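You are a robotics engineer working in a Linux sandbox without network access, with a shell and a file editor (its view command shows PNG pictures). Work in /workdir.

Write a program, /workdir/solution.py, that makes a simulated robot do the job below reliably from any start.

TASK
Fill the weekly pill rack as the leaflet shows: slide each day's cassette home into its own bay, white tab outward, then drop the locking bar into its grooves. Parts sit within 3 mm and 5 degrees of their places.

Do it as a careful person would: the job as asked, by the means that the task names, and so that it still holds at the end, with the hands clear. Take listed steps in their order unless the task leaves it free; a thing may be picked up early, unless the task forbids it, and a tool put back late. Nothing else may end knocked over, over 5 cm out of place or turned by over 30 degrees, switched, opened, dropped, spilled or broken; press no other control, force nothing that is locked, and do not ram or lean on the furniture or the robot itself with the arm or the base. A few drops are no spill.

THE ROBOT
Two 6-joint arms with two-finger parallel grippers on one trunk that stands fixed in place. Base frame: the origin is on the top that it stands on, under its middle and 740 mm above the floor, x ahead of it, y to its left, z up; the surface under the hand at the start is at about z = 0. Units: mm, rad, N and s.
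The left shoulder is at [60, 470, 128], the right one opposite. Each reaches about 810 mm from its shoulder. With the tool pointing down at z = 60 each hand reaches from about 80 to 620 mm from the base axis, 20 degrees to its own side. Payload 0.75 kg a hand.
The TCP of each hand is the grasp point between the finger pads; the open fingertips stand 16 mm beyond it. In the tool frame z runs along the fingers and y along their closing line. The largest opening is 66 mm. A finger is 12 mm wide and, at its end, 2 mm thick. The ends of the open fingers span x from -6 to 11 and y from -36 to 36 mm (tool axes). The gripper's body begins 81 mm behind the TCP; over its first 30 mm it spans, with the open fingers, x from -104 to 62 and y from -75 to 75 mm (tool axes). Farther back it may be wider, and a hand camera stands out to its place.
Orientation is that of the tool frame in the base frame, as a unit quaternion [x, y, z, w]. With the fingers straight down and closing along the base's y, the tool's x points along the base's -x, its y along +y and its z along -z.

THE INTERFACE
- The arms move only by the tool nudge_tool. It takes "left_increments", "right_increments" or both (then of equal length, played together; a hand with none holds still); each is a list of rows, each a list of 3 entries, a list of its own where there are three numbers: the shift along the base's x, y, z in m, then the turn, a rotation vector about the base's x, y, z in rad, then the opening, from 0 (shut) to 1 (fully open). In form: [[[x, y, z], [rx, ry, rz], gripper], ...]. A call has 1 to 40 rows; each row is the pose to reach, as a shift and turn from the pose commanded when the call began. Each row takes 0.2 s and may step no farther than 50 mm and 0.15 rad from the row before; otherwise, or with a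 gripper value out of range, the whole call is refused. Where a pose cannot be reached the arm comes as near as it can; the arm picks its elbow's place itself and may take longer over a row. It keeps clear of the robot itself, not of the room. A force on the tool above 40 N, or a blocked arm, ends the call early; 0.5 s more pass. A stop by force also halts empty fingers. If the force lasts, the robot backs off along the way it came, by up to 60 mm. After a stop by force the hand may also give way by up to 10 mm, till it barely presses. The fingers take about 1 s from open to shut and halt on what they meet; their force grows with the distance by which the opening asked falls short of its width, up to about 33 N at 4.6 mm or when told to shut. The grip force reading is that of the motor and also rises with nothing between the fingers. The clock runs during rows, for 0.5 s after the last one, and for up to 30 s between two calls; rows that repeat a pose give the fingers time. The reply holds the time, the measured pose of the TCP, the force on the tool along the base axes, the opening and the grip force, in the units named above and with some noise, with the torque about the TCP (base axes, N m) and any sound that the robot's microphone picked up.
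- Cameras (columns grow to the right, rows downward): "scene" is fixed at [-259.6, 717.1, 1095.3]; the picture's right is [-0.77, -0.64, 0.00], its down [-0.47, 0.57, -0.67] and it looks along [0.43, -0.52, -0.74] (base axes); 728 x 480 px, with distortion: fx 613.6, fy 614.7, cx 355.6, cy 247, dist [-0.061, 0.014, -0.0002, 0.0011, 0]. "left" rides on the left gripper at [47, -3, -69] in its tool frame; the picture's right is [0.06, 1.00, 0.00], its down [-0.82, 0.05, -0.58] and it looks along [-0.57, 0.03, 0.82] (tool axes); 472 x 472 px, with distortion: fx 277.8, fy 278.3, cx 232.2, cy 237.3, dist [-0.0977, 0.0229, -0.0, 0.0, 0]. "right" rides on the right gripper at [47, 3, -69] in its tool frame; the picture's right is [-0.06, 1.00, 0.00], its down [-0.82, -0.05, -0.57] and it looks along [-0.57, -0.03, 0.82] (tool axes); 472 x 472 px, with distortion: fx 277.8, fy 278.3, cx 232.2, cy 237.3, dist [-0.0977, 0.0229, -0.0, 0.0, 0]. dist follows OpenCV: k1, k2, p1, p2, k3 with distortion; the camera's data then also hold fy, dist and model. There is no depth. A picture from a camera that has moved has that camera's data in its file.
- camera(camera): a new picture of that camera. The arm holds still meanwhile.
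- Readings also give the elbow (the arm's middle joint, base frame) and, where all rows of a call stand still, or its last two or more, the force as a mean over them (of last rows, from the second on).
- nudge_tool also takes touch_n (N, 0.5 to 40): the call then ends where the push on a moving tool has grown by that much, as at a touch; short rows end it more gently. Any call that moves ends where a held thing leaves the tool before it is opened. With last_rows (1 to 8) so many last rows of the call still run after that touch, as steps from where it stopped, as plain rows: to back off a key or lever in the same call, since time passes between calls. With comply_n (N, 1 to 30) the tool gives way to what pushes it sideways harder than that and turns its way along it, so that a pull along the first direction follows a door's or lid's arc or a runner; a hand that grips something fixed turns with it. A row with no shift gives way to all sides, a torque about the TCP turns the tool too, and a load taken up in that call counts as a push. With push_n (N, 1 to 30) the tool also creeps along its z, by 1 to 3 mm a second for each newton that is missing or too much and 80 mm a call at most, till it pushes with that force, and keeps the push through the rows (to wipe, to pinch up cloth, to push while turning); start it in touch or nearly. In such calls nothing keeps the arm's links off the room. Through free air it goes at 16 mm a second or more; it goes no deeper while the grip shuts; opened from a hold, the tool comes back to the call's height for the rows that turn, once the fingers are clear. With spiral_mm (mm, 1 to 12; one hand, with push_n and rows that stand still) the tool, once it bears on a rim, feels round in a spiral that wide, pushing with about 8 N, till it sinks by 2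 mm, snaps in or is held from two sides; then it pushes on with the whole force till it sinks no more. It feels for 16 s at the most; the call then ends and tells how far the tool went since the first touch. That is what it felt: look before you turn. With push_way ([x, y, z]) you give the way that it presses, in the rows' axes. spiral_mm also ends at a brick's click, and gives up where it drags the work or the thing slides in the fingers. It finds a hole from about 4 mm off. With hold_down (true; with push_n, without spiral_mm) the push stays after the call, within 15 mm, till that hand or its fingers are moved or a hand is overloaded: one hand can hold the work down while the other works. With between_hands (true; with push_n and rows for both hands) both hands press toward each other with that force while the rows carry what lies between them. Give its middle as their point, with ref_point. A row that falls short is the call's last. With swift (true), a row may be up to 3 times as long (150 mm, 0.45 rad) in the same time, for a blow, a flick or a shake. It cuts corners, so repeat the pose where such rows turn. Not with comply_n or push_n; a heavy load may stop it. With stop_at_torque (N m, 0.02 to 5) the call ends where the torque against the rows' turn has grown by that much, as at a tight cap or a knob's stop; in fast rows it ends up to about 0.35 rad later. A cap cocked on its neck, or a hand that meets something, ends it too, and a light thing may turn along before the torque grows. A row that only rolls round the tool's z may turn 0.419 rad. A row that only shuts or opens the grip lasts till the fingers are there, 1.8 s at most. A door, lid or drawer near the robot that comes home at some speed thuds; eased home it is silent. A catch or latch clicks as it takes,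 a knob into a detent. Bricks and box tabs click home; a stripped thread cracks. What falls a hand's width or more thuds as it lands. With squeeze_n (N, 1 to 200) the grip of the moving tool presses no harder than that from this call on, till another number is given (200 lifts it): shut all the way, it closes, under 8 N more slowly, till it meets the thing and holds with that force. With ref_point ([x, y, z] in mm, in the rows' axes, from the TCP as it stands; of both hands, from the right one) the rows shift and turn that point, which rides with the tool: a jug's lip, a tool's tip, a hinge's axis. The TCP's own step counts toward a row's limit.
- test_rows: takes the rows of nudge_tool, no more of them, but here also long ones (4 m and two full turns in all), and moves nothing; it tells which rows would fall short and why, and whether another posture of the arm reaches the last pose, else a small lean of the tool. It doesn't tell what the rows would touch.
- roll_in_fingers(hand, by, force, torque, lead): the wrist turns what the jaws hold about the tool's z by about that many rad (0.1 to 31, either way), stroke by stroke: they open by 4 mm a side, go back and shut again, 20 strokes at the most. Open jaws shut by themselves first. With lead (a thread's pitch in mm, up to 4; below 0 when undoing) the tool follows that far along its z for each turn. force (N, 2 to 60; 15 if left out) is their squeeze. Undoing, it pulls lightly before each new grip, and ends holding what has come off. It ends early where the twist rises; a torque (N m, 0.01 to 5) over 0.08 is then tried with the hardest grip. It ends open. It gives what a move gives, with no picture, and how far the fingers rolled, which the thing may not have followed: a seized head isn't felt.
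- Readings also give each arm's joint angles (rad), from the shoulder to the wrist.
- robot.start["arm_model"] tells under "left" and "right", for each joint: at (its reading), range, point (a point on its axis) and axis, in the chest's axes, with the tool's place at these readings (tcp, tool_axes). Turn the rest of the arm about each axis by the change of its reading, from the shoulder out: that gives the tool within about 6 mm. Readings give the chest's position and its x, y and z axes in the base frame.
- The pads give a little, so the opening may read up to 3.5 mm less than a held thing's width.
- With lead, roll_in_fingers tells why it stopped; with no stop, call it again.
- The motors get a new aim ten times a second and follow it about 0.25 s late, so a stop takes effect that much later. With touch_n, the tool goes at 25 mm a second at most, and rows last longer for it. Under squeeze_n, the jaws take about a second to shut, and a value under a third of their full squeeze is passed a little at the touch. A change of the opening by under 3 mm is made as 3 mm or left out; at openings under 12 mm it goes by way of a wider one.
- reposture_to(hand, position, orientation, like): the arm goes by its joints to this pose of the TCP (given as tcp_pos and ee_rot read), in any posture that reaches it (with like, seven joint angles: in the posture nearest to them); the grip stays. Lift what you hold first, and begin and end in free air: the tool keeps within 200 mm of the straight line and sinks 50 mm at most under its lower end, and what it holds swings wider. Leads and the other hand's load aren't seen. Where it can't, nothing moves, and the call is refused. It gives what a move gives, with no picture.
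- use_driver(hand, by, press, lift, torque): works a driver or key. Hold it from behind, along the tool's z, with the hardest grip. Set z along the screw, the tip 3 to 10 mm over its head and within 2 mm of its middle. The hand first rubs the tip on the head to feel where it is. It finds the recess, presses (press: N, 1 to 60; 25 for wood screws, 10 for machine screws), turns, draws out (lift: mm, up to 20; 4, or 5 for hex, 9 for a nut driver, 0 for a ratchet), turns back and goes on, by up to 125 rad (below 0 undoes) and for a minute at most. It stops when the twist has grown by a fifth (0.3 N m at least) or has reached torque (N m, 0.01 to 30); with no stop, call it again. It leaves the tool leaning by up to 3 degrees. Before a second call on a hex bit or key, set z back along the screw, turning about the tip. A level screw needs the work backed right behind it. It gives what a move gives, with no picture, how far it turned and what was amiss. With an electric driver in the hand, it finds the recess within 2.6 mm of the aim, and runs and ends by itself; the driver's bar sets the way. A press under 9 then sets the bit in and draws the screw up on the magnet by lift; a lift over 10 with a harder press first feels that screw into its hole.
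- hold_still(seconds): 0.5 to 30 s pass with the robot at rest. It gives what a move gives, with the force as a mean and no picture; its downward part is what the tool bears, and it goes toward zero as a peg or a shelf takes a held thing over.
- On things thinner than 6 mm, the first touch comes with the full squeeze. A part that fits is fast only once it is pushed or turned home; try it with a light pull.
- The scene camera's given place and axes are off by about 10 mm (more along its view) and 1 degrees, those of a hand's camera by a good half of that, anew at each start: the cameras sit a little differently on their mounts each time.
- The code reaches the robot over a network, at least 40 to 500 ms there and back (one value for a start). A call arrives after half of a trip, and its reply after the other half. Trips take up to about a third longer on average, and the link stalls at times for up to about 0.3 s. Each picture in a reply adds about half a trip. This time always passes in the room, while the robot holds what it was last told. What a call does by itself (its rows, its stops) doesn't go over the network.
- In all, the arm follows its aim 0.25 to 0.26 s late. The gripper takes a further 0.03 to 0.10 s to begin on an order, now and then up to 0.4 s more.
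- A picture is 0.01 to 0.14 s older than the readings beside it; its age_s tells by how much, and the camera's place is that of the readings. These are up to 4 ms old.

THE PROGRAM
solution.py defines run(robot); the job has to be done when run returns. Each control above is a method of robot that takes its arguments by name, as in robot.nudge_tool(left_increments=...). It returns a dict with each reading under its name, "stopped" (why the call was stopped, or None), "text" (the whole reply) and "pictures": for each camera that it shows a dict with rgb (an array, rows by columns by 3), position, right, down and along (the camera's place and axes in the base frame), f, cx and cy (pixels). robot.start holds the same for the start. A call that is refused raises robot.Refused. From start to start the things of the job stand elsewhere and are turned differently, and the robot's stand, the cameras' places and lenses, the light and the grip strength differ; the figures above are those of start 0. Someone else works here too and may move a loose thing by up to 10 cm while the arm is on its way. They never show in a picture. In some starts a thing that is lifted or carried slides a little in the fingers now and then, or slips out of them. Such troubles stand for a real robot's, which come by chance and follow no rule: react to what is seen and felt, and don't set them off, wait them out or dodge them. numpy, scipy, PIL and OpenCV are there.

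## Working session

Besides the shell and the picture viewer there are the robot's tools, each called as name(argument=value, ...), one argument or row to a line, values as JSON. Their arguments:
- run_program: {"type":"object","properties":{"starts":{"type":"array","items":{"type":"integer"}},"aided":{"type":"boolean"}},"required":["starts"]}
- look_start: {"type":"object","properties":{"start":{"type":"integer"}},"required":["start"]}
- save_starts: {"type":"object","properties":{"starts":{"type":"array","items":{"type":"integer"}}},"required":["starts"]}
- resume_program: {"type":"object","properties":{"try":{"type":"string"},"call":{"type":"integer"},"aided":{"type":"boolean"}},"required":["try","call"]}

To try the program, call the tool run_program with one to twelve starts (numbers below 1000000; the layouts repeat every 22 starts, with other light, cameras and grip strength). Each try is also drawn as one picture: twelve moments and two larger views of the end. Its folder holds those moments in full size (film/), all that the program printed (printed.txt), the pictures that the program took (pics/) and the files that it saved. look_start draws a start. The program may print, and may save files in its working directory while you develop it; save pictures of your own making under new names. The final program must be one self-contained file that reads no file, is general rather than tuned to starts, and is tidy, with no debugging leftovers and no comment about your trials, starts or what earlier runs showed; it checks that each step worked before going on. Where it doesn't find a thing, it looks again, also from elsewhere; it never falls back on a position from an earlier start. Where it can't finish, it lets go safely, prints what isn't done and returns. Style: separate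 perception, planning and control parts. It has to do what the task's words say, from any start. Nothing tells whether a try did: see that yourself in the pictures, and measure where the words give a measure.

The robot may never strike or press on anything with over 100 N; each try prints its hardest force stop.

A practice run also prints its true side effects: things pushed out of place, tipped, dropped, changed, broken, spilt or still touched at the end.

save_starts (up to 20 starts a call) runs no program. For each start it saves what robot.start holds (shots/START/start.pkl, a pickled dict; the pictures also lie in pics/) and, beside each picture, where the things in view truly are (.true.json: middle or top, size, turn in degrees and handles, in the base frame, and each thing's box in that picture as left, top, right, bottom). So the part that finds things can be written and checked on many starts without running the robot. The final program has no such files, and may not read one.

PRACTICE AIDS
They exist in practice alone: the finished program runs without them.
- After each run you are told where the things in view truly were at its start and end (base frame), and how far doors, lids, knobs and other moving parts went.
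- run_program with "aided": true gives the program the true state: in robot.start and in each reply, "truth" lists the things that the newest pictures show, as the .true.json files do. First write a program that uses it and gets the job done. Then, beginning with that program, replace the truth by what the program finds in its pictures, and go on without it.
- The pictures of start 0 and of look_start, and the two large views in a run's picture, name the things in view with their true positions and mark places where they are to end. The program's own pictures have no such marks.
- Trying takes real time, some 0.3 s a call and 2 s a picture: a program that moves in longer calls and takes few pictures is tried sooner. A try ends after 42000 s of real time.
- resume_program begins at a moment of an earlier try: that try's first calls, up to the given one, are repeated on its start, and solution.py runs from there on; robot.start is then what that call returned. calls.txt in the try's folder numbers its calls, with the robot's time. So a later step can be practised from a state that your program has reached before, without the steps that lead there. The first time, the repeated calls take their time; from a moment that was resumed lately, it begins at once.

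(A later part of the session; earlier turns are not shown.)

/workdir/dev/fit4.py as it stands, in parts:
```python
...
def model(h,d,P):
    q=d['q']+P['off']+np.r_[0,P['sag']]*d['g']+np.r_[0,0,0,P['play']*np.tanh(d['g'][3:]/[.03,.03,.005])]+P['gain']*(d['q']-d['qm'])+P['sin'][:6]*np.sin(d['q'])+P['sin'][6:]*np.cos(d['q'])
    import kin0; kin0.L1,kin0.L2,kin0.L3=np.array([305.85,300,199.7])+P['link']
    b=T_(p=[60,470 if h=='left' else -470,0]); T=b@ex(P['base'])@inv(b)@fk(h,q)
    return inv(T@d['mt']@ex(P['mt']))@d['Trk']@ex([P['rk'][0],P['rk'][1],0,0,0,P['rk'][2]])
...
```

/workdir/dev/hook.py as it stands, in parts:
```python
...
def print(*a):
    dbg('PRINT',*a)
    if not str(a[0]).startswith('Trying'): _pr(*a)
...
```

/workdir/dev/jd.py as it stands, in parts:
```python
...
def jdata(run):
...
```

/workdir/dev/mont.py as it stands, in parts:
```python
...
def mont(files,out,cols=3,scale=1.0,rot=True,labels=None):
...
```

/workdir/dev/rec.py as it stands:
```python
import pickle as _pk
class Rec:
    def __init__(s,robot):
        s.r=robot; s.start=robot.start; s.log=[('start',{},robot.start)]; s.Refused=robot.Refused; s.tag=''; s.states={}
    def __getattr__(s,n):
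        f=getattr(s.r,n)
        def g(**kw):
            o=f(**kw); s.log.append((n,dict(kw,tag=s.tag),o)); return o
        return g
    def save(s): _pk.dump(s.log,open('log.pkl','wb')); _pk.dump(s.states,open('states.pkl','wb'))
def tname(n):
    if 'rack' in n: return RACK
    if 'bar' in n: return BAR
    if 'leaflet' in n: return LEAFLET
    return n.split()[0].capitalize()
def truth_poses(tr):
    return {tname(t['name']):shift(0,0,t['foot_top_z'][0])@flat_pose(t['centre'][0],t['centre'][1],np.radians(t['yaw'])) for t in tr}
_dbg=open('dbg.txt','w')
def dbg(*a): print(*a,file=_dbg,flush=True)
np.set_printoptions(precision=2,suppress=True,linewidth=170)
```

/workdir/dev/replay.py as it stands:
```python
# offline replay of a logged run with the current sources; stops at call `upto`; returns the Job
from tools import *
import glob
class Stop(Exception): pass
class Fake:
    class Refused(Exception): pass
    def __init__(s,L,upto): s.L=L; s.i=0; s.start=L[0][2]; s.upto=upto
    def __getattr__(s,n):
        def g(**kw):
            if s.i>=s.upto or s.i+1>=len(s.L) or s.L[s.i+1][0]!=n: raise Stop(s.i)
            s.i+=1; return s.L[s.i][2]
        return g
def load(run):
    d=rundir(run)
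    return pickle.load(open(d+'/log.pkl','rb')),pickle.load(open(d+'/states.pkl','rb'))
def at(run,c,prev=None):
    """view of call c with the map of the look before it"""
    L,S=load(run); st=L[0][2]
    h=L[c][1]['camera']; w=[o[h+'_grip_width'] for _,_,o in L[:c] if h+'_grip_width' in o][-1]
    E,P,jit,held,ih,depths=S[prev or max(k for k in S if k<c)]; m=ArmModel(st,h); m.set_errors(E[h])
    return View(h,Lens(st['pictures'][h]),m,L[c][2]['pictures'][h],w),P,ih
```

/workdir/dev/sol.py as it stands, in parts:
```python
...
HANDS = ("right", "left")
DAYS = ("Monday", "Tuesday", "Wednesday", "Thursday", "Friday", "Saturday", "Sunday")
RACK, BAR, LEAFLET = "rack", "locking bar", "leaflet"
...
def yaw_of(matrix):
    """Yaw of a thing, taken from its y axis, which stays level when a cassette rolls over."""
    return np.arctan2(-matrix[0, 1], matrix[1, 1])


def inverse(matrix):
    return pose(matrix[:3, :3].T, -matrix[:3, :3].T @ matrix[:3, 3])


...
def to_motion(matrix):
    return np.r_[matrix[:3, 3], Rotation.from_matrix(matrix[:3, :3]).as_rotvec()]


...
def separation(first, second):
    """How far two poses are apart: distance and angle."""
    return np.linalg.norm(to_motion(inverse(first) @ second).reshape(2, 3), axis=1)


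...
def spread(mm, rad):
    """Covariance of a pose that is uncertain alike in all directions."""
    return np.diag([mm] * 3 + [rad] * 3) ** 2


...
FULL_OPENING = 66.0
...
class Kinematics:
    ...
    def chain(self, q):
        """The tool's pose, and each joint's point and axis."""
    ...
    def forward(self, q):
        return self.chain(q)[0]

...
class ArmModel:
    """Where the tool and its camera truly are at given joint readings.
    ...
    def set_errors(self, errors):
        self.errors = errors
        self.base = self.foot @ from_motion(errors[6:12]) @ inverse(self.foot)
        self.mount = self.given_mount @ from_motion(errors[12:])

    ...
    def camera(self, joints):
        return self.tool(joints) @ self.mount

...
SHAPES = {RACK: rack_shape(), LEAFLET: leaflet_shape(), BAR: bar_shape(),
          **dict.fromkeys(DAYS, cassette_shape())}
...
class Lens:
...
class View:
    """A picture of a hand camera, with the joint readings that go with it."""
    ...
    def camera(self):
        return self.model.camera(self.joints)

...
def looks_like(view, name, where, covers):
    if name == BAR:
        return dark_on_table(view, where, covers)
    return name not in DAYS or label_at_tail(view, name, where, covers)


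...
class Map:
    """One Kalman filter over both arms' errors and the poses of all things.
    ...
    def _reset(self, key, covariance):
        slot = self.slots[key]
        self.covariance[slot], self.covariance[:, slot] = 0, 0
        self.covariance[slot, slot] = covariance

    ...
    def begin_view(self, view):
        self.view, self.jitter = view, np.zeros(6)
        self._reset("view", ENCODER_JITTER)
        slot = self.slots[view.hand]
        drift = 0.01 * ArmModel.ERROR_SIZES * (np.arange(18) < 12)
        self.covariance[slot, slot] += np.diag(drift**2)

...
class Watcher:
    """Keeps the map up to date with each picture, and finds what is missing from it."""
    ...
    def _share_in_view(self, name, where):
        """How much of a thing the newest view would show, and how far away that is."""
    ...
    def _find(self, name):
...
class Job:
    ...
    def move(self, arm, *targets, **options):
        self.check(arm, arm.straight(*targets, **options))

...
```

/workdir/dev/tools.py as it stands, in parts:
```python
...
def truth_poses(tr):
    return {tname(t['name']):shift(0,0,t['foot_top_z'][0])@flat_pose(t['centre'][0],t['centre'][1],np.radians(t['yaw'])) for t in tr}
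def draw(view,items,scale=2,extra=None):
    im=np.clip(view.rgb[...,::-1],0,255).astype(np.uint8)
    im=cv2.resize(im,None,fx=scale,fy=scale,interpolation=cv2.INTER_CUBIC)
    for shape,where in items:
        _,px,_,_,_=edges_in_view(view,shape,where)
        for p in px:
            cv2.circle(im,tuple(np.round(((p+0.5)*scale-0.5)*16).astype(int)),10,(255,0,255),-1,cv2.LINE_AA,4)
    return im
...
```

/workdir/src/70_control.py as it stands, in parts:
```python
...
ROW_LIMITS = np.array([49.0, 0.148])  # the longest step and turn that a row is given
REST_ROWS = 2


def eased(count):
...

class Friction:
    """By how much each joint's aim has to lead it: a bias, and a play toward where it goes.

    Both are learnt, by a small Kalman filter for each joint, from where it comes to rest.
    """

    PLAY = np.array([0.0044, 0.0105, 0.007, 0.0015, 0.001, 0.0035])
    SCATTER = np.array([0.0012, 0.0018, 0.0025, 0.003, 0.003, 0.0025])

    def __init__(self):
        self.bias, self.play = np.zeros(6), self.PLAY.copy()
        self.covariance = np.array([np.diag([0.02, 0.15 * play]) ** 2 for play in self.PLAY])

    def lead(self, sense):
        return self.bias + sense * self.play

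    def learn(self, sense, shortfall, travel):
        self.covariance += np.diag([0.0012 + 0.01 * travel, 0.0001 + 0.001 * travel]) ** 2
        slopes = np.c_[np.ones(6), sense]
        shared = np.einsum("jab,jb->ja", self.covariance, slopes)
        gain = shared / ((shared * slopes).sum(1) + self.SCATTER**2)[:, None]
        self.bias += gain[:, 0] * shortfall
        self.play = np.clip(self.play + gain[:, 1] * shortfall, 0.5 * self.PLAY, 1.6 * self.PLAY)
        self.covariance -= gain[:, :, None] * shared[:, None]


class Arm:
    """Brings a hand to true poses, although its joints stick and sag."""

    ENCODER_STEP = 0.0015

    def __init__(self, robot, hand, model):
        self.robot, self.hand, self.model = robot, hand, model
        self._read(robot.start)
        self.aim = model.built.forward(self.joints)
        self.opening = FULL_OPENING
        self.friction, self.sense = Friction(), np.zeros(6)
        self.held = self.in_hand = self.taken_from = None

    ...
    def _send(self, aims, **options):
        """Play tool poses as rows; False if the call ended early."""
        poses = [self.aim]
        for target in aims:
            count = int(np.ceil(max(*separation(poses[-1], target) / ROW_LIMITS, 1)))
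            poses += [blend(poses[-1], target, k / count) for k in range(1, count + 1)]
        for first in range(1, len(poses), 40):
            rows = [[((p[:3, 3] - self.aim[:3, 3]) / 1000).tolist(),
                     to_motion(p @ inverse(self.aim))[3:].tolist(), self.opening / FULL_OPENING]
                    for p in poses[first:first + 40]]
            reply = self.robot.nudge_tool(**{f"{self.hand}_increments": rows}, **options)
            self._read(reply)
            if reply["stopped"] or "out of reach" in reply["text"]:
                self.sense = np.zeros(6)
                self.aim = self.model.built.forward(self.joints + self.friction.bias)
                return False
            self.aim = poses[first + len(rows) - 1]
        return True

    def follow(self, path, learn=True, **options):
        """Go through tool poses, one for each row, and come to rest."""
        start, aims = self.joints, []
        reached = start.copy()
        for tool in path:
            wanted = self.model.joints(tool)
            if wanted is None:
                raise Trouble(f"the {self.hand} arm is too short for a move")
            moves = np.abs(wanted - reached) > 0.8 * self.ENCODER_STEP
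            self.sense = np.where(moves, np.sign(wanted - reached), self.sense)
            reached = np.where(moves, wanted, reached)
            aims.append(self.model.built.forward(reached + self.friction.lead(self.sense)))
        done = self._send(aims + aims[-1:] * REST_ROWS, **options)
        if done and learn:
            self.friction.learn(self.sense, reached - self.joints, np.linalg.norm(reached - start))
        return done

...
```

View /workdir/v/a.png

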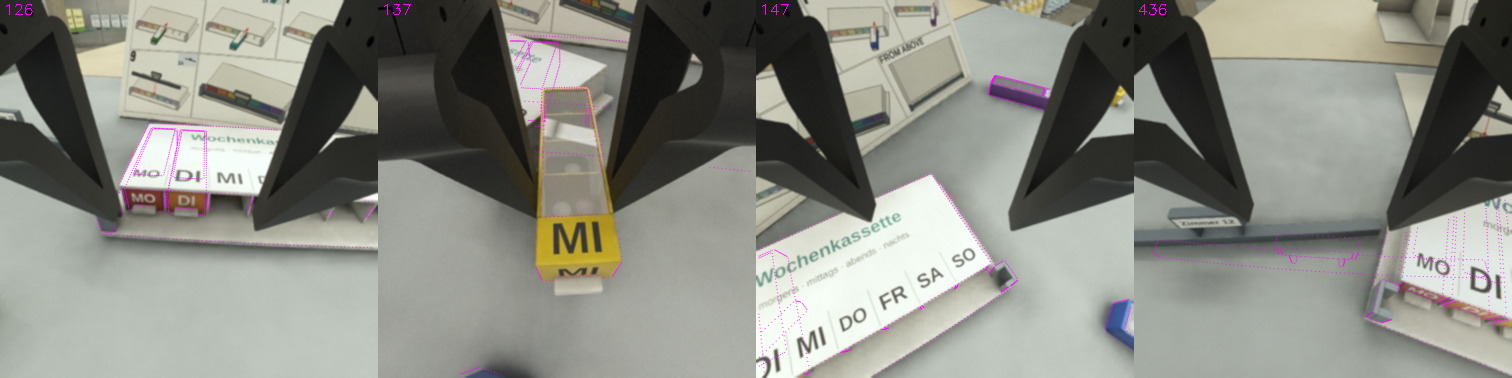

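```bash
cd /workdir && cat dev/jd.py dev/jd2.py dev/jd3.py | cut -c1-220; python - <<'E'
import pickle,glob
for s in (0,1,2,3,7,35):
    st=pickle.load(open(f'shots/{s}/start.pkl','rb'))
    print(s,st['left_tcp_pos'],st['left_ee_rot'],st['right_tcp_pos'],st['right_ee_rot'])
E
```

```text
# joint data: per call, aim joints of every row and the reached joints
from replay import *
def jdata(run):
    L=pickle.load(open(rundir(run)+'/log.pkl','rb')); st=L[0][2]; out={}
    for h in HANDS:
        K=Kinematics(st,h); q=six_joints(st[h+'_joint angles']); aim=K.forward(q); D=[]
        for c,(n,kw,o) in enumerate(L):
            if n=='nudge_tool' and h+'_increments' in kw:
                if o['stopped']: break
                P=[pose(Rotation.from_rotvec(r[1]).as_matrix()@aim[:3,:3],aim[:3,3]+1000*np.array(r[0])) for r in kw[h+'_increments']]
                A=np.array([K.backward(p) for p in [aim]+P]); aim=P[-1]; q1=six_joints(o[h+'_joint angles'])
                D.append(dict(c=c,A=A,q0=q,q1=q1,tag=kw['tag'],F=o.get(h+'_mean force',o[h+'_ft_force']),T=o[h+'_wrist_torque'])); q=q1
        out[h]=(K,D)
    return out
if __name__=='__main__':
    import matplotlib; matplotlib.use('Agg'); import matplotlib.pyplot as plt
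    fig,ax=plt.subplots(2,6,figsize=(20,7)); J=jdata(sys.argv[1])
    for i,h in enumerate(HANDS):
        K,D=J[h]
        for j in range(6):
            dq=np.array([d['q1'][j]-d['q0'][j] for d in D]); e=np.array([d['A'][-1][j]-d['q1'][j] for d in D])*1e3
            last=np.array([np.sign(([0]+[x for x in np.diff(d['A'][:,j]) if abs(x)>1e-3])[-1]) for d in D])
            x=np.array([np.linalg.norm((K.forward(d['q1'])[:3,3]-K.shoulder)[:2]) for d in D])
            for s,col in ((1,'r'),(-1,'b')):
                k=(last==s)&(np.abs(dq)>.02); ax[i,j].plot(x[k],e[k],col+'.')
                k=(last==s)&(np.abs(dq)>.002)&(np.abs(dq)<=.02); ax[i,j].plot(x[k],e[k],col+'+')
            ax[i,j].set_title(h+str(j)); ax[i,j].grid()
    plt.tight_layout(); plt.savefig('/workdir/v/a.png',dpi=80)
from jd import *
def feats(K,q):
    T,P,A=K.chain(q); J=np.c_[np.cross(A,T[:3,3]-P),A].T; Ji=np.linalg.inv(J)
    off=-np.c_[Ji[:,:3],Ji[:,3:]@T[:3,:3]/1000]
    lev=lambda pt:np.cross(pt-P,-Z)
    tau=[np.einsum('jc,jc->j',lev(pt),A)*(np.arange(6)<n) for pt,n in ((P[2],2),(P[3],3),(T[:3,3]-90*T[:3,2],6))]
    return off,np.array(tau).T/1e5
for run in sys.argv[1:]:
  J=jdata(run)
  for h in HANDS:
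    K,D=J[h]; R=[];y=[];jj=[];big=[]
    for d in D:
        off,tau=feats(K,d['q1'])
        for j in range(6):
            dq=d['q1'][j]-d['q0'][j]; mv=[x for x in np.diff(d['A'][:,j]) if abs(x)>3e-4]
            if abs(dq)<.002 or not mv or any(np.sign(x)!=np.sign(dq) for x in mv[-3:]): continue
            e=np.eye(6)[j]; b=abs(dq)>.02; s=np.sign(dq)
            g=np.zeros(9); 
            if j==1: g[:3]=tau[j]
            if j==2: g[3:5]=tau[j,1:]
            if j>2: g[2+j]=tau[j,2]
            R.append(np.r_[off[j],e*s*b/1e3,e*s*(1-b)/1e3,g]); y.append(d['A'][-1][j]-d['q1'][j]); jj.append(j); big.append(b)
    R,y,jj,big=map(np.array,(R,y,jj,big)); w=np.ones(len(y))
    for _ in range(5):
        x=np.linalg.solve(R.T@(R*w[:,None])+1e-9*np.eye(R.shape[1]),R.T@(w*y)); r=y-R@x; w=1/(1+(r/.002)**2)
    print(run,h,len(D),'off',x[:6].round(1),'playbig',x[6:12].round(1),'small',x[12:18].round(1),'g',x[18:26].round(1))
    print('   rms big',np.array([np.std(r[(jj==j)&big]) for j in range(6)])*1e3,'small',np.array([np.std(r[(jj==j)&~big]) for j in range(6)])*1e3)
from jd import *
np.set_printoptions(precision=1,formatter={'float':lambda x:'%6.1f'%x})
K,D=jdata(sys.argv[1])[sys.argv[2]]
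for d in D:
    if int(sys.argv[3])<=d['c']<=int(sys.argv[4]):
        print(d['c'],'%2d'%(len(d['A'])-1),'da',(d['A'][-1]-d['A'][0])*1e3,'dq',(d['q1']-d['q0'])*1e3,'e',(d['A'][-1]-d['q1'])*1e3)
0 [296.8, 361.3, 288.3] [0.0, 1.0, 0.004, -0.009] [285.7, -25.0, 214.8] [-0.006, 1.0, -0.01, -0.006]
1 [333.0, 253.2, 249.5] [0.002, 1.0, 0.007, -0.008] [345.6, -61.3, 216.3] [-0.005, 1.0, -0.009, -0.007]
2 [358.2, 215.1, 217.4] [0.001, 1.0, 0.008, -0.009] [338.3, -92.3, 217.2] [-0.005, 1.0, -0.009, -0.007]
3 [366.6, 200.6, 217.0] [0.002, 1.0, 0.007, -0.008] [341.3, -83.0, 215.1] [-0.004, 1.0, -0.01, -0.008]
7 [364.2, 204.8, 216.2] [0.001, 1.0, 0.008, -0.01] [340.9, -82.9, 215.2] [-0.004, 1.0, -0.01, -0.008]
35 [281.9, 358.5, 276.5] [0.0, 1.0, 0.005, -0.008] [286.8, -7.3, 215.7] [-0.004, 1.0, -0.011, -0.006]
```

```bash
cd /workdir/dev && python jd2.py 012.0 013.0 015.0 015.2 015.3 014.7 2>&1 | cut -c1-260
```

```text
numpy/_core/_methods.py:222: RuntimeWarning: Degrees of freedom <= 0 for slice
  ret = _var(a, axis=axis, dtype=dtype, out=out, ddof=ddof,
numpy/_core/_methods.py:180: RuntimeWarning: invalid value encountered in divide
  arrmean = um.true_divide(arrmean, div, out=arrmean,
numpy/_core/_methods.py:214: RuntimeWarning: invalid value encountered in scalar divide
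  ret = ret.dtype.type(ret / rcount)
012.0 right 54 off [ -0.5   0.1  11.6 -23.5 -13.1  -1.5] playbig [ 4.9 12.6  7.5  0.8  1.5  5. ] small [ 4.4 11.6  6.7  0.3  1.3  4.1] g [ -6.3  -3.7   2.3 -21.5  17.4  -9.   -5.6  -0. ]
   rms big [2.15 5.97 5.07 3.32 3.75 3.92] small [1.68 5.15 3.71 2.66 3.46 2.99]
012.0 left 39 off [ -0.7  -0.1   4.    6.8 -14.3   2.2] playbig [ 4.6 13.7  5.9  2.   1.7  1.9] small [ 4.8 11.3  4.9  0.6  0.8  3.5] g [ -5.    8.  -10.3 -22.2  20.1 -13.9  -2.8   0. ]
   rms big [2.96 3.56 4.61 0.8  3.31 3.13] small [1.54 2.   2.85 1.43 2.91 2.86]
013.0 right 137 off [ -0.4  -0.4  11.3 -24.6 -12.4  -1.4] playbig [ 4.3 11.1  7.8  3.4  1.2  5.7] small [ 4.6 11.8  9.   1.4  0.5  4. ] g [-4.8  3.5 -5.4  2.4 -5.9 -7.1  1.5  0. ]
   rms big [3.43 4.37 4.46 2.44 3.68 4.4 ] small [2.46 3.51 3.65 2.94 3.75 4.27]
013.0 left 540 off [  0.1  -0.1   4.3   6.8 -15.    0.4] playbig [ 3.7 11.5  7.6  1.3  1.   4.5] small [ 4.4 11.7  6.2  0.4  0.3  3. ] g [ -1.5 -13.6   9.9 -10.3   6.9  -8.5   3.6  -0. ]
   rms big [2.3  2.82 3.71 2.19 3.7  3.03] small [1.62 2.95 3.84 2.32 3.18 3.26]
015.0 right 61 off [  2.4   1.4  12.6 -20.6  -7.4  -4.6] playbig [ 2.5 10.2  5.2  3.   0.3  6.5] small [4.1 8.5 6.1 1.9 4.8 4.8] g [ -5.5   3.4  -4.8 -42.5  40.3  20.2  13.3  -0. ]
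   rms big [6.19 6.59 8.77 3.4  4.17 6.81] small [1.81 1.58 4.91 3.38 1.71 4.11]
015.0 left 12 off [ -0.8  -1.9   6.2  15.8 -24.6   2. ] playbig [ 6.7 13.6 10.1 -9.6 -1.  10.6] small [ 0.4 16.4  6.6  0.  -0.7 -4. ] g [ -0.8  12.6 -16.6  -5.   -0.6 -18.2   1.9   0. ]
   rms big [0.02 1.23 4.94 0.01 1.47 0.01] small [0.   1.25 0.    nan 0.   3.61]
015.2 right 238 off [ -0.1  -0.7   9.4 -18.7 -15.   -0.4] playbig [ 6.  10.1  6.4  1.9  1.3  3.9] small [ 5.8 11.7  6.7  0.9  1.1  3.5] g [-2.5  5.4 -8.9 -4.5  1.8 -7.7 -1.   0. ]
   rms big [2.91 4.37 5.17 2.59 4.05 3.72] small [2.59 3.09 2.89 2.52 2.94 3.59]
015.2 left 92 off [  0.2  -0.7   7.5  14.7 -15.7  -0.1] playbig [ 5.3 11.1  8.6  1.6  0.7  3.9] small [ 5.4 11.7  9.5  0.6  2.4  2.8] g [-3.4 -9.5  7.   2.2 -5.4 -8.2 -3.9  0. ]
   rms big [4.87 4.77 5.49 2.36 4.23 5.29] small [0.94 4.89 1.46 1.94 3.74 2.27]
015.3 right 10 off [  1.    0.2  12.1 -23.2 -10.7   1.4] playbig [ 7.4 19.  16.  -4.8  4.2  6.4] small [ 0.   0.   0.   3.1 15.8  5. ] g [-13.2   1.9   2.3  -8.7   0.3   0.  -19.3  -0. ]
   rms big [3.94 2.23 4.96 0.   0.56 3.44] small [ nan  nan  nan 0.   0.   1.22]
015.3 left 4 off [0.4 1.1 5.2 0.3 1.5 0.4] playbig [ 0.2  0.4  0.1  0.   1.5 -0.4] small [0. 0. 0. 0. 0. 0.] g [ 0.3 -0.8 -0.8  0.4  0.4  0.   0.   0. ]
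   rms big [ 0.  0.  0. nan  0.  0.] small [nan nan nan nan nan nan]
014.7 right 85 off [ -0.1  -0.2  11.1 -20.6 -17.1  -0.2] playbig [4.7 9.1 7.4 1.4 0.3 4.8] small [5.1 9.6 6.7 0.7 0.2 3.4] g [  0.6  -8.7   4.2  -4.3   0.6 -19.7 -11.   -0. ]
   rms big [2.17 2.72 2.52 2.15 2.44 3.52] small [1.63 2.54 2.71 1.9  3.01 3.76]
014.7 left 86 off [  0.8  -0.2   7.9  13.8 -16.7  -1.1] playbig [6.  8.7 9.  2.4 2.2 4.3] small [7.1 8.9 8.  2.6 0.8 3.6] g [-2.1  2.  -5.4  4.8 -8.1  0.3 -1.3  0. ]
   rms big [1.83 2.37 2.42 2.09 2.43 3.64] small [1.71 2.02 2.67 2.68 2.63 3.36]
```

```bash
cd /workdir/dev && cat > jd4.py <<'E'
from jd import *
import warnings; warnings.simplefilter('ignore')
def feats(K,q):
    T,P,A=K.chain(q); J=np.c_[np.cross(A,T[:3,3]-P),A].T; Ji=np.linalg.inv(J)
    off=-np.c_[Ji[:,:3],Ji[:,3:]@T[:3,:3]/1000]
    lev=lambda v,n:(np.cross(v,-Z)@A.T)*(np.arange(6)<n)/1e5
    return off,np.array([lev(P[2]-P[1],2),lev(P[3]-P[2],3),lev(T[:3,3]-P[3],6),lev(100*T[:3,0],6)]).T
runs=sys.argv[1:]; sets=[(r,h)+jdata(r)[h] for r in runs for h in HANDS]; sets=[s for s in sets if len(s[3])>25]
NG=15; n=len(sets); R=[];y=[];jj=[];big=[];ss=[]
def G(tau,j):
    g=np.zeros(NG)
    if j==1: g[:4]=tau[j]
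    if j==2: g[4:7]=tau[j,1:]
    if j>2: g[1+2*j:3+2*j]=tau[j,2:]
    return g
for i,(r,h,K,D) in enumerate(sets):
    for d in D:
        off,tau=feats(K,d['q1'])
        for j in range(6):
            dq=d['q1'][j]-d['q0'][j]; mv=[x for x in np.diff(d['A'][:,j]) if abs(x)>3e-4]
            if abs(dq)<.002 or not mv or any(np.sign(x)!=np.sign(dq) for x in mv[-3:]): continue
            if len(d['A'])==4: continue
            v=np.zeros((n,12)); v[i,:6]=off[j]; v[i,6+j]=np.sign(dq)/1e3
            R.append(np.r_[v.ravel(),G(tau,j)]); y.append(d['A'][-1][j]-d['q1'][j]); jj.append(j); big.append(abs(dq)>.02); ss.append(i)
R,y,jj,big,ss=map(np.array,(R,y,jj,big,ss)); w=np.ones(len(y))
for _ in range(6):
    x=np.linalg.solve(R.T@(R*w[:,None])+1e-9*np.eye(R.shape[1]),R.T@(w*y)); r=y-R@x; w=1/(1+(r/.003)**2)
g=x[-NG:]; print('g',g.round(1))
for i,(run,h,K,D) in enumerate(sets):
    off,tau=feats(K,D[0]['q0']); e0=off@x[12*i:12*i+6]; gs=np.array([G(tau,j)@g for j in range(6)])
    print(run,h[0],'off',x[12*i:12*i+6].round(1),'play',x[12*i+6:12*i+12].round(1),'e0',(-e0*1e3).round(),'grav',(gs*1e3).round())
print('mad big',np.array([1.48*np.median(abs(r[(jj==j)&big])) for j in range(6)])*1e3,'small',np.array([1.48*np.median(abs(r[(jj==j)&~big])) for j in range(6)])*1e3)
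E
python jd4.py 012.0 013.0 015.0 015.2 014.7 014.0 014.2 2>&1 | cut -c1-260
```

```text
g [-6.  -2.9 -1.6  0.8 -3.2 -1.8 -0.3 -5.1  0.3 -1.4  1.2  0.  14.3  0.   0. ]
012.0 r off [ -0.7   0.1  11.4 -23.5 -13.5  -2.2] play [ 4.9 11.5  7.2  0.5  1.4  4.9] e0 [  2. -18.  -9.  -1.  -0.  -1.] grav [  0. -21.  -9.  -0.  -0.   0.]
012.0 l off [ -0.4  -0.4   4.1   7.4 -14.8   1.7] play [ 4.6 11.8  5.9  0.7  0.7  2.7] e0 [ 2. -9. -6.  1. -1.  0.] grav [ 0. -7. -9. -0. -1.  0.]
013.0 r off [ -0.5  -0.6  11.5 -24.6 -13.2  -2.1] play [ 4.4 11.4  7.9  2.3  1.   5. ] e0 [  0. -21.  -3.  -0.  -4.  -2.] grav [  0. -21.  -9.  -0.  -0.   0.]
013.0 l off [  0.1  -0.1   4.    6.6 -15.1   0.5] play [ 4.1 11.7  7.3  0.8  0.8  3.7] e0 [ 0. -8. -7. -0. -2. -0.] grav [ 0. -7. -9. -0. -1.  0.]
015.0 r off [  2.6   1.7  13.5 -21.9  -9.5  -5.4] play [ 3.2 10.2  5.9  1.5  0.4  5.5] e0 [ -4.   5. -55.   2.  26.  -9.] grav [  0. -21.  -9.  -0.  -0.   0.]
015.2 r off [  0.1  -0.4   9.3 -18.7 -15.4  -1.1] play [ 5.8 10.9  6.6  1.2  1.4  3.5] e0 [ -0. -17.  -5.  -1.  -3.  -2.] grav [  0. -19.  -9.  -0.  -1.   0.]
015.2 l off [  0.2  -0.6   7.5  14.6 -16.3  -0.3] play [ 5.3 11.   8.6  0.8  1.1  3.5] e0 [  1. -13.  -8.   1.  -1.   1.] grav [  0. -15.  -9.  -0.  -1.   0.]
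014.7 r off [ -0.3  -0.3  10.1 -18.9 -15.3  -0. ] play [5.1 9.6 7.4 1.2 0.5 4.1] e0 [  1. -18.  -6.  -1.  -1.   0.] grav [  0. -20.  -9.  -0.  -1.   0.]
014.7 l off [  1.1  -0.1   7.5  12.9 -17.7  -0.5] play [6.6 8.6 8.7 2.5 1.7 4. ] e0 [ -1. -12.  -9.  -2.  -1.  -0.] grav [  0. -16.  -9.  -0.  -1.   0.]
014.0 r off [ -0.3  -0.4  11.  -23.2 -11.6  -0.3] play [4.7 9.  7.9 2.1 0.7 5.2] e0 [  0. -18.  -7.   0.  -1.  -0.] grav [  0. -21.  -9.  -0.  -0.   0.]
014.0 l off [  0.2  -0.2   4.    6.1 -14.4   2. ] play [4.6 8.5 7.6 0.6 2.2 3.4] e0 [ 1. -7. -8. -1. -1. -1.] grav [ 0. -7. -9. -0. -1.  0.]
014.2 r off [  0.1   0.    9.8 -19.3 -14.5  -0.1] play [5.5 9.3 7.1 1.7 1.1 3.4] e0 [ -0. -15.  -9.   0.   0.  -0.] grav [  0. -19.  -9.  -0.  -1.   0.]
014.2 l off [  0.4  -0.6   7.3  13.  -15.9   2.3] play [6.4 9.2 8.5 1.8 1.  2.8] e0 [  1. -12.  -9.  -0.   0.  -1.] grav [  0. -15.  -9.  -0.  -1.   0.]
mad big [2.61 3.3  3.46 2.4  3.47 3.7 ] small [1.81 2.9  3.08 2.42 3.19 3.76]
```

```bash
cd /workdir && python - <<'E'
import re
p='src/70_control.py'; s=open(p).read()
a=s.index('class Friction:'); b=s.index('class Arm:')
s=s[:a]+'''class Lead:
    """By how much each joint's aim has to lead it: its sag, a play toward where it goes, a bias.

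    The last two are learnt, by a small Kalman filter for each joint, from where it comes to rest.
    """

    # Sag of each joint per mm of lever of the upper arm, the forearm and the hand.
    SOFTNESS = 1e-5 * np.array([[0, 0, 0], [6, 2.9, 1.6], [0, 3.2, 1.8], [0, 0, 4], [0, 0, 2],
                                [0, 0, 0]])
    PLAY = np.array([0.005, 0.0105, 0.0074, 0.0014, 0.001, 0.0038])
    SCATTER = np.array([0.0012, 0.0018, 0.0025, 0.003, 0.003, 0.0025])

    def __init__(self, built):
        self.built = built
        self.bias, self.play = np.zeros(6), self.PLAY.copy()
        self.covariance = np.array([np.diag([0.004, 0.15 * play]) ** 2 for play in self.PLAY])

    def aim(self, joints, sense):
        """The pose to command so that the joints come to rest here, arriving in this sense."""
        tool, points, axes = self.built.chain(joints)
        links = np.diff([*points[1:4], tool[:3, 3]], axis=0)
        sag = (self.SOFTNESS * (axes @ np.cross(links, Z).T)).sum(1)
        return self.built.forward(joints + sag + sense * self.play + self.bias)

    def doubt(self, bias, play=0.0):
        self.covariance += np.diag([bias, play]) ** 2

    def forget_place(self, travel):
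        """Friction differs from posture to posture, so less of the bias holds after a long move."""
        self.doubt(0.0012 + 0.01 * travel, 0.0001 + 0.001 * travel)

    def learn(self, sense, shortfall):
        slopes = np.c_[np.ones(6), sense]
        shared = np.einsum("jab,jb->ja", self.covariance, slopes)
        gain = shared / ((shared * slopes).sum(1) + self.SCATTER**2)[:, None]
        self.bias = np.clip(self.bias + gain[:, 0] * shortfall, -MOST_BIAS, MOST_BIAS)
        self.play = np.clip(self.play + gain[:, 1] * shortfall, 0.5 * self.PLAY, 1.6 * self.PLAY)
        self.covariance -= gain[:, :, None] * shared[:, None]


'''+s[b:]
s=s.replace('REST_ROWS = 2\n','REST_ROWS = 2\nMOST_BIAS = 0.025\n')
s=s.replace('''        self.aim = model.built.forward(self.joints)
        self.opening = FULL_OPENING
        self.friction, self.sense = Friction(), np.zeros(6)
''','''        self.lead, self.sense = Lead(model.built), np.zeros(6)
        self.aim = self.lead.aim(self.joints, self.sense)
        self.opening = FULL_OPENING
''')
s=s.replace('''                self.aim = self.model.built.forward(self.joints + self.friction.bias)
''','''                self.aim = self.lead.aim(self.joints, self.sense)
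                self.lead.doubt(0.01)
''')
s=s.replace('aims.append(self.model.built.forward(reached + self.friction.lead(self.sense)))','aims.append(self.lead.aim(reached, self.sense))')
s=s.replace('''            self.friction.learn(self.sense, reached - self.joints, np.linalg.norm(reached - start))
''','''            self.lead.forget_place(np.linalg.norm(reached - start))
            self.lead.learn(self.sense, reached - self.joints)
''')
open(p,'w').write(s)
E
cat dev/build.py; cat > dev/t13.py <<'E'
# what the old controller's long travels missed by
from replay import *
L,S=load(sys.argv[1]); st=L[0][2]
for c in range(int(sys.argv[2]),int(sys.argv[3])+1):
    n,kw,o=L[c]
    if n=='camera':
        T=truth_poses(o['truth']) if 'truth' in o else {}
        print(c,'cam',{k[:3]:np.r_[T[k][:2,3],np.degrees(yaw_of(T[k]))].round().tolist() for k in T if k[:3] in sys.argv[4:]}); continue
    h='left' if 'left_increments' in kw else 'right'; r=kw[h+'_increments']
    print(c,h[0],len(r),'inc',(np.array(r[-1][0])*1e3).round(),'minz',round(min(x[0][2] for x in r)*1e3),o[h+'_tcp_pos'],o[h+'_ft_force'],o['stopped'])
E
cd dev; python t13.py 015.3 17 24 rac Mon
```

```text
import glob,sys
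def source(upto='99',extra=()):
    s=''
    for f in sorted(glob.glob('/workdir/src/[0-9]*')):
        if f.split('/')[-1][:2]<=upto: s+=open(f).read()
    s=s.replace('@PRINT@',open('/workdir/dev/print.txt').read())
    s=s.replace('@LEAFLET@',open('/workdir/dev/leaflet.txt').read())
    for e in extra: s+='\n'+open(e).read()
    return s.rstrip('\n')+'\n'
if __name__=='__main__':
    upto=sys.argv[1] if len(sys.argv)>1 else '99'
    open('/workdir/solution.py','w').write(source(upto,sys.argv[2:]))
    open('/workdir/dev/sol.py','w').write(source(upto))
17 cam {'rac': [338.0, -90.0, -88.0], 'Mon': [455.0, -75.0, -4.0]}
18 r 10 inc [  65. -145.   -4.] minz -4 [235.9, -414.9, 275.6] [4.3, 1.8, 3.8] None
19 cam {'rac': [338.0, -90.0, -88.0], 'Mon': [455.0, -75.0, -4.0]}
20 r 13 inc [-149.   30.   -3.] minz -3 [86.2, -387.9, 273.9] [2.7, 0.6, 4.8] None
21 cam {'rac': [338.0, -90.0, -88.0], 'Mon': [455.0, -75.0, -4.0]}
22 r 21 inc [ 346.  315. -220.] minz -220 [423.5, -73.5, 47.2] [-12.3, -10.2, 2.5] None
23 cam {'rac': [347.0, -85.0, -87.0], 'Mon': [455.0, -75.0, -4.0]}
24 r 3 inc [0. 0. 0.] minz 0 [422.8, -72.3, 47.6] [-4.8, -4.2, 6.1] None
```

```bash
cd /workdir && python dev/build.py 99 dev/rec.py dev/hook.py && cat > dev/b2.py <<'E'
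# finder benchmark on recorded looks: b2.py name(3 letters or 'day') run... ; prints misses and false finds
from replay import *
from multiprocessing import Pool
def world_at(L,S,c):
    st=L[0][2]; h=L[c][1]['camera']; w=[o[h+'_grip_width'] for _,_,o in L[:c] if h+'_grip_width' in o][-1]
    E,P,jit,held,ih,depths=S[c][:6]; M={k:ArmModel(st,k) for k in HANDS}
    for k in M: M[k].set_errors(E[k])
    W=Map(M); W.poses=dict(P)
    if len(S[c])>6: W.covariance=S[c][6].astype(float)
    else:
        W.covariance*=.05**2
        for n in P: W._reset(n,spread(1,.005))
    v=View(h,LENS.setdefault((id(L),h),None) or LENS.__setitem__((id(L),h),Lens(st['pictures'][h])) or LENS[id(L),h],M[h],L[c][2]['pictures'][h],w)
    W.begin_view(v); W.jitter=jit; wa=Watcher(W); wa.load=[(inverse(M[h].mount)@ih,SHAPES[held].boxes)] if held else []
    return W,wa,held,depths
LENS={}
def truth_at(L,c):
    """last and next known true poses; kept where they agree"""
    a,b={},{}
    for n,kw,o in L[:c+1]:
        if 'truth' in o: a.update(truth_poses(o['truth']))
    for n,kw,o in L[c:][::-1]:
        if 'truth' in o: b.update(truth_poses(o['truth']))
    return {k:a[k] for k in a if k not in b or np.abs(a[k]-b[k]).max()<2}
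def one(arg):
    key,run=arg; L,S=load(run); out=[]; n=ok=0; t0=time.time(); last={}
    for c in sorted(S):
        W,wa,held,depths=world_at(L,S,c); T=truth_at(L,c)
        if RACK not in W.poses or RACK not in T: continue
        fix=W.poses[RACK]@inverse(T[RACK])
        if separation(fix@T[RACK],T[RACK])[0]>25: fix=np.eye(4)
        sig=tuple((W.camera()[:3,3]/15).round())
        if sig in last: continue
        last[sig]=1
        for name in [k for k in T if k[:3]==key or key=='day' and k in DAYS]:
            if name==held or name in depths or T[name][2,3]>2: continue
            tr=fix@T[name]; W.poses.pop(name,None); sh,_,dist=wa._share_in_view(name,inverse(W.camera())@tr)
            if key=='day' and sh<.3: continue
            got=wa._find(name); good=False
            if got:
                e=np.linalg.norm((W.poses[name]-tr)[:2,3]); a=abs(np.sin(yaw_of(W.poses[name])-yaw_of(tr)) if name==BAR else 2*np.sin((yaw_of(W.poses[name])-yaw_of(tr))/2))
                good=e<25 and a<.15
                if not good: out.append('BAD%d%s(%d,%.1f)'%(c,name[:2],e,sh))
            if sh>.7 and dist<480:
                n+=1; ok+=good
                if not got: out.append('%d%s(%.1f,%d)'%(c,name[:2],sh,dist))
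    return '%s %d/%d %ds %s'%(run,ok,n,time.time()-t0,' '.join(out))
if __name__=='__main__':
    with Pool(2) as p:
        for r in p.imap(one,[(sys.argv[1],r) for r in sys.argv[2:]]): print(r[:600],flush=True)
E
cd dev && ls ../runs; time python b2.py loc 015.0 015.2 013.0 012.0 015.3
```

```text
003_start1
004_start1
004_start3
004_start35
005_start35
006_start1
007_start1
007_start3
007_start35
008_start1
009_start1
010_start0
011_start0
012_start0
013_start0
014_start0
014_start2
014_start7
015_start0
015_start2
015_start3
015.0 1/18 70s 436lo(0.8,178) 438lo(0.7,256) 440lo(1.0,376) 462lo(1.0,366) 484lo(0.9,361) 488lo(0.8,325) 492lo(1.0,449) 510lo(0.7,299) 514lo(1.0,284) 518lo(0.9,371) 592lo(1.0,280) 596lo(0.9,370) 616lo(1.0,155) 618lo(0.8,257) 620lo(0.9,379) 664lo(0.9,357) 672lo(1.0,448)
015.2 2/14 46s 28lo(0.9,373) 30lo(1.0,370) 54lo(0.9,303) 56lo(1.0,309) 58lo(0.8,393) 60lo(0.9,336) 80lo(0.8,223) 82lo(1.0,290) 84lo(0.9,369) 90lo(1.0,437) 136lo(0.8,392) 178lo(1.0,179)
013.0 2/4 49s 616lo(1.0,154) 664lo(1.0,161)
012.0 1/1 9s 
015.3 0/1 2s 23lo(0.9,331)
real	1m36.723s
user	2m57.669s
sys	0m0.607s
```

```bash
cd /workdir/dev && cat > b3.py <<'E'
# b3.py name run call... : finder details
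from b2 import *
key,run=sys.argv[1:3]; L,S=load(run); ims=[]; ft=sol.fit_thing
for c in map(int,sys.argv[3:]):
    W,wa,held,depths=world_at(L,S,c); T=truth_at(L,c); name=[k for k in T if k[:3]==key][0]; W.poses.pop(name,None)
    fix=W.poses[RACK]@inverse(T[RACK]) if RACK in W.poses and name!=RACK else np.eye(4); tr=fix@T[name]; fits=[]
    def spy(view,n,g,U,reach,covers):
        f=ft(view,n,g,U,reach,covers)
        e=lambda p:(to_motion(inverse(tr)@W.camera()@p)*[1,1,1,1e3,1e3,1e3]).round().astype(int)
        fits.append((np.linalg.norm(e(g)[:2]),-f.merit,'%d r%d %s %s %.2f %.2f %s'%(c,reach,e(g),e(f.pose),f.seen,f.matched,looks_like(view,n,f.pose,covers)),f)); return f
    sol.fit_thing=spy; got=wa._find(name); sol.fit_thing=ft
    fits.sort(key=lambda f:f[:2]); print(got,fits[0][2] if fits else 'no guess')
    ims.append(draw(W.view,[(SHAPES[name],f[3].pose) for f in fits[:1]]))
mont(ims,'/workdir/v/a.png',min(4,len(ims)),.4,labels=sys.argv[3:])
E
python b3.py loc 015.0 440 462 514 616; cp ../v/a.png ../v/b.png; python b3.py loc 015.2 28 54 82 178
```

```text
False 440 r20 [ 2 -6  0 -1  1 14] [ 0  2  0  7 -1  1] 0.95 0.90 False
False 462 r20 [-1 -5  0 -1  1 14] [ 0  1  0  6 -4  1] 0.99 0.90 False
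False 514 r20 [-5 -2  0 -1  1 13] [-5 -8  0  0  1  1] 0.84 0.67 False
False 616 r20 [  0  -4   0  -1   1 -22] [  0  -4   0   4   1 -50] 0.95 0.28 False
False 28 r10 [-22  -3   0   0   1  -4] [-20   2   0  11   1 -10] 0.87 0.62 False
False 54 r10 [ 277  -23    0    1    1 -113] [293 -26   2   3  -4 -79] 0.57 0.40 False
False 82 r20 [-1  9  0  2  1 -8] [ -3  11   1  10   1 -14] 1.00 0.55 False
False 178 r20 [3 5 0 4 1 1] [ 3  1  0 22  2 14] 0.97 0.67 False
```

View /workdir/v/a.png

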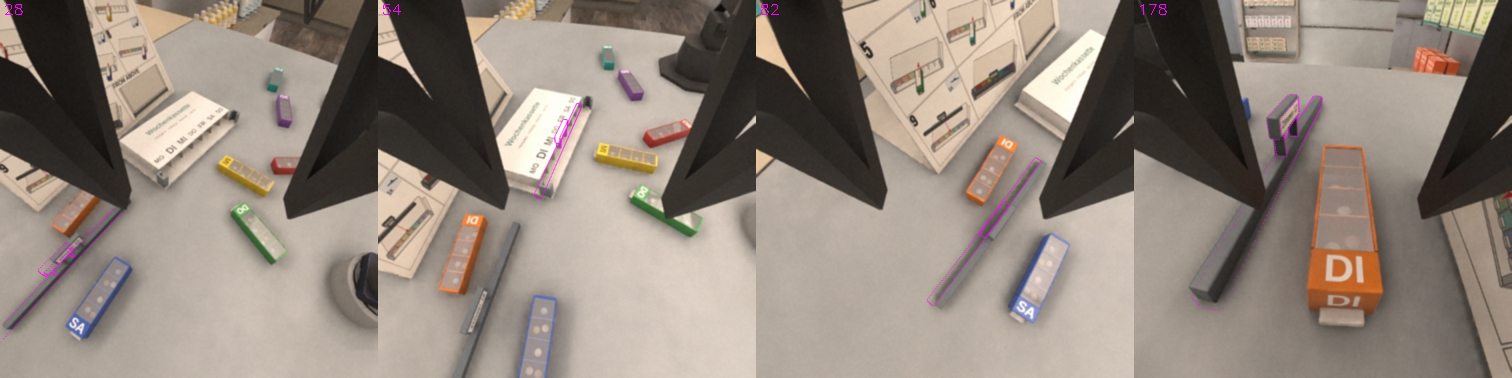

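View /workdir/v/b.png

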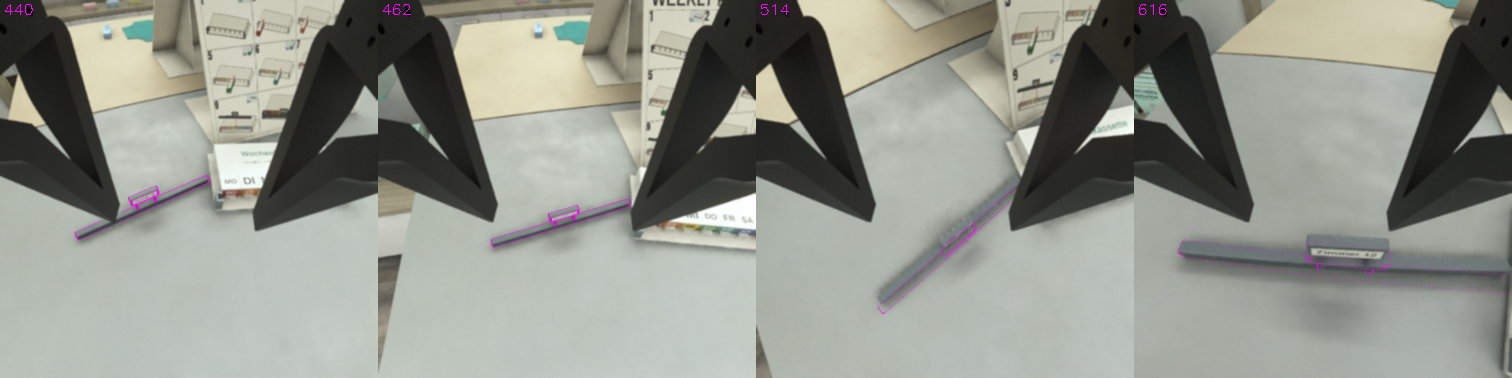

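```bash
cd /workdir/dev && cat > t14.py <<'E'
from b2 import *
ims=[];lab=[]
for run,c in (('015.0',514),('015.0',616),('015.2',82),('015.2',178),('015.2',54),('015.3',23)):
    L,S=load(run); W,wa,held,depths=world_at(L,S,c); v=W.view
    rgb=cv2.GaussianBlur(v.rgb/v.white.astype(np.float32),(0,0),1.0); ch=(rgb[...,2]-rgb[...,0])/(rgb.mean(2)+5)
    g=np.clip(128+ch*700,0,255).astype(np.uint8)
    ims+=[np.vstack([np.clip(v.rgb[...,::-1]*140/v.level,0,255).astype(np.uint8),np.dstack([g]*3)])]; lab.append(run+' %d'%c)
cv2.imwrite('/workdir/v/a.png',cv2.resize(np.hstack(ims),None,fx=.62,fy=.62,interpolation=cv2.INTER_AREA))
E
python t14.py; python - <<'E'
import cv2,numpy as np
ims=[cv2.resize(cv2.imread(f'/workdir/shots/{s}/pics/000_scene.png'),None,fx=.3,fy=.3,interpolation=cv2.INTER_AREA) for s in range(6,38,2)]
cv2.imwrite('/workdir/v/b.png',np.vstack([np.hstack(ims[i:i+8]) for i in (0,8)]))
E
```

```text
(no output)
```

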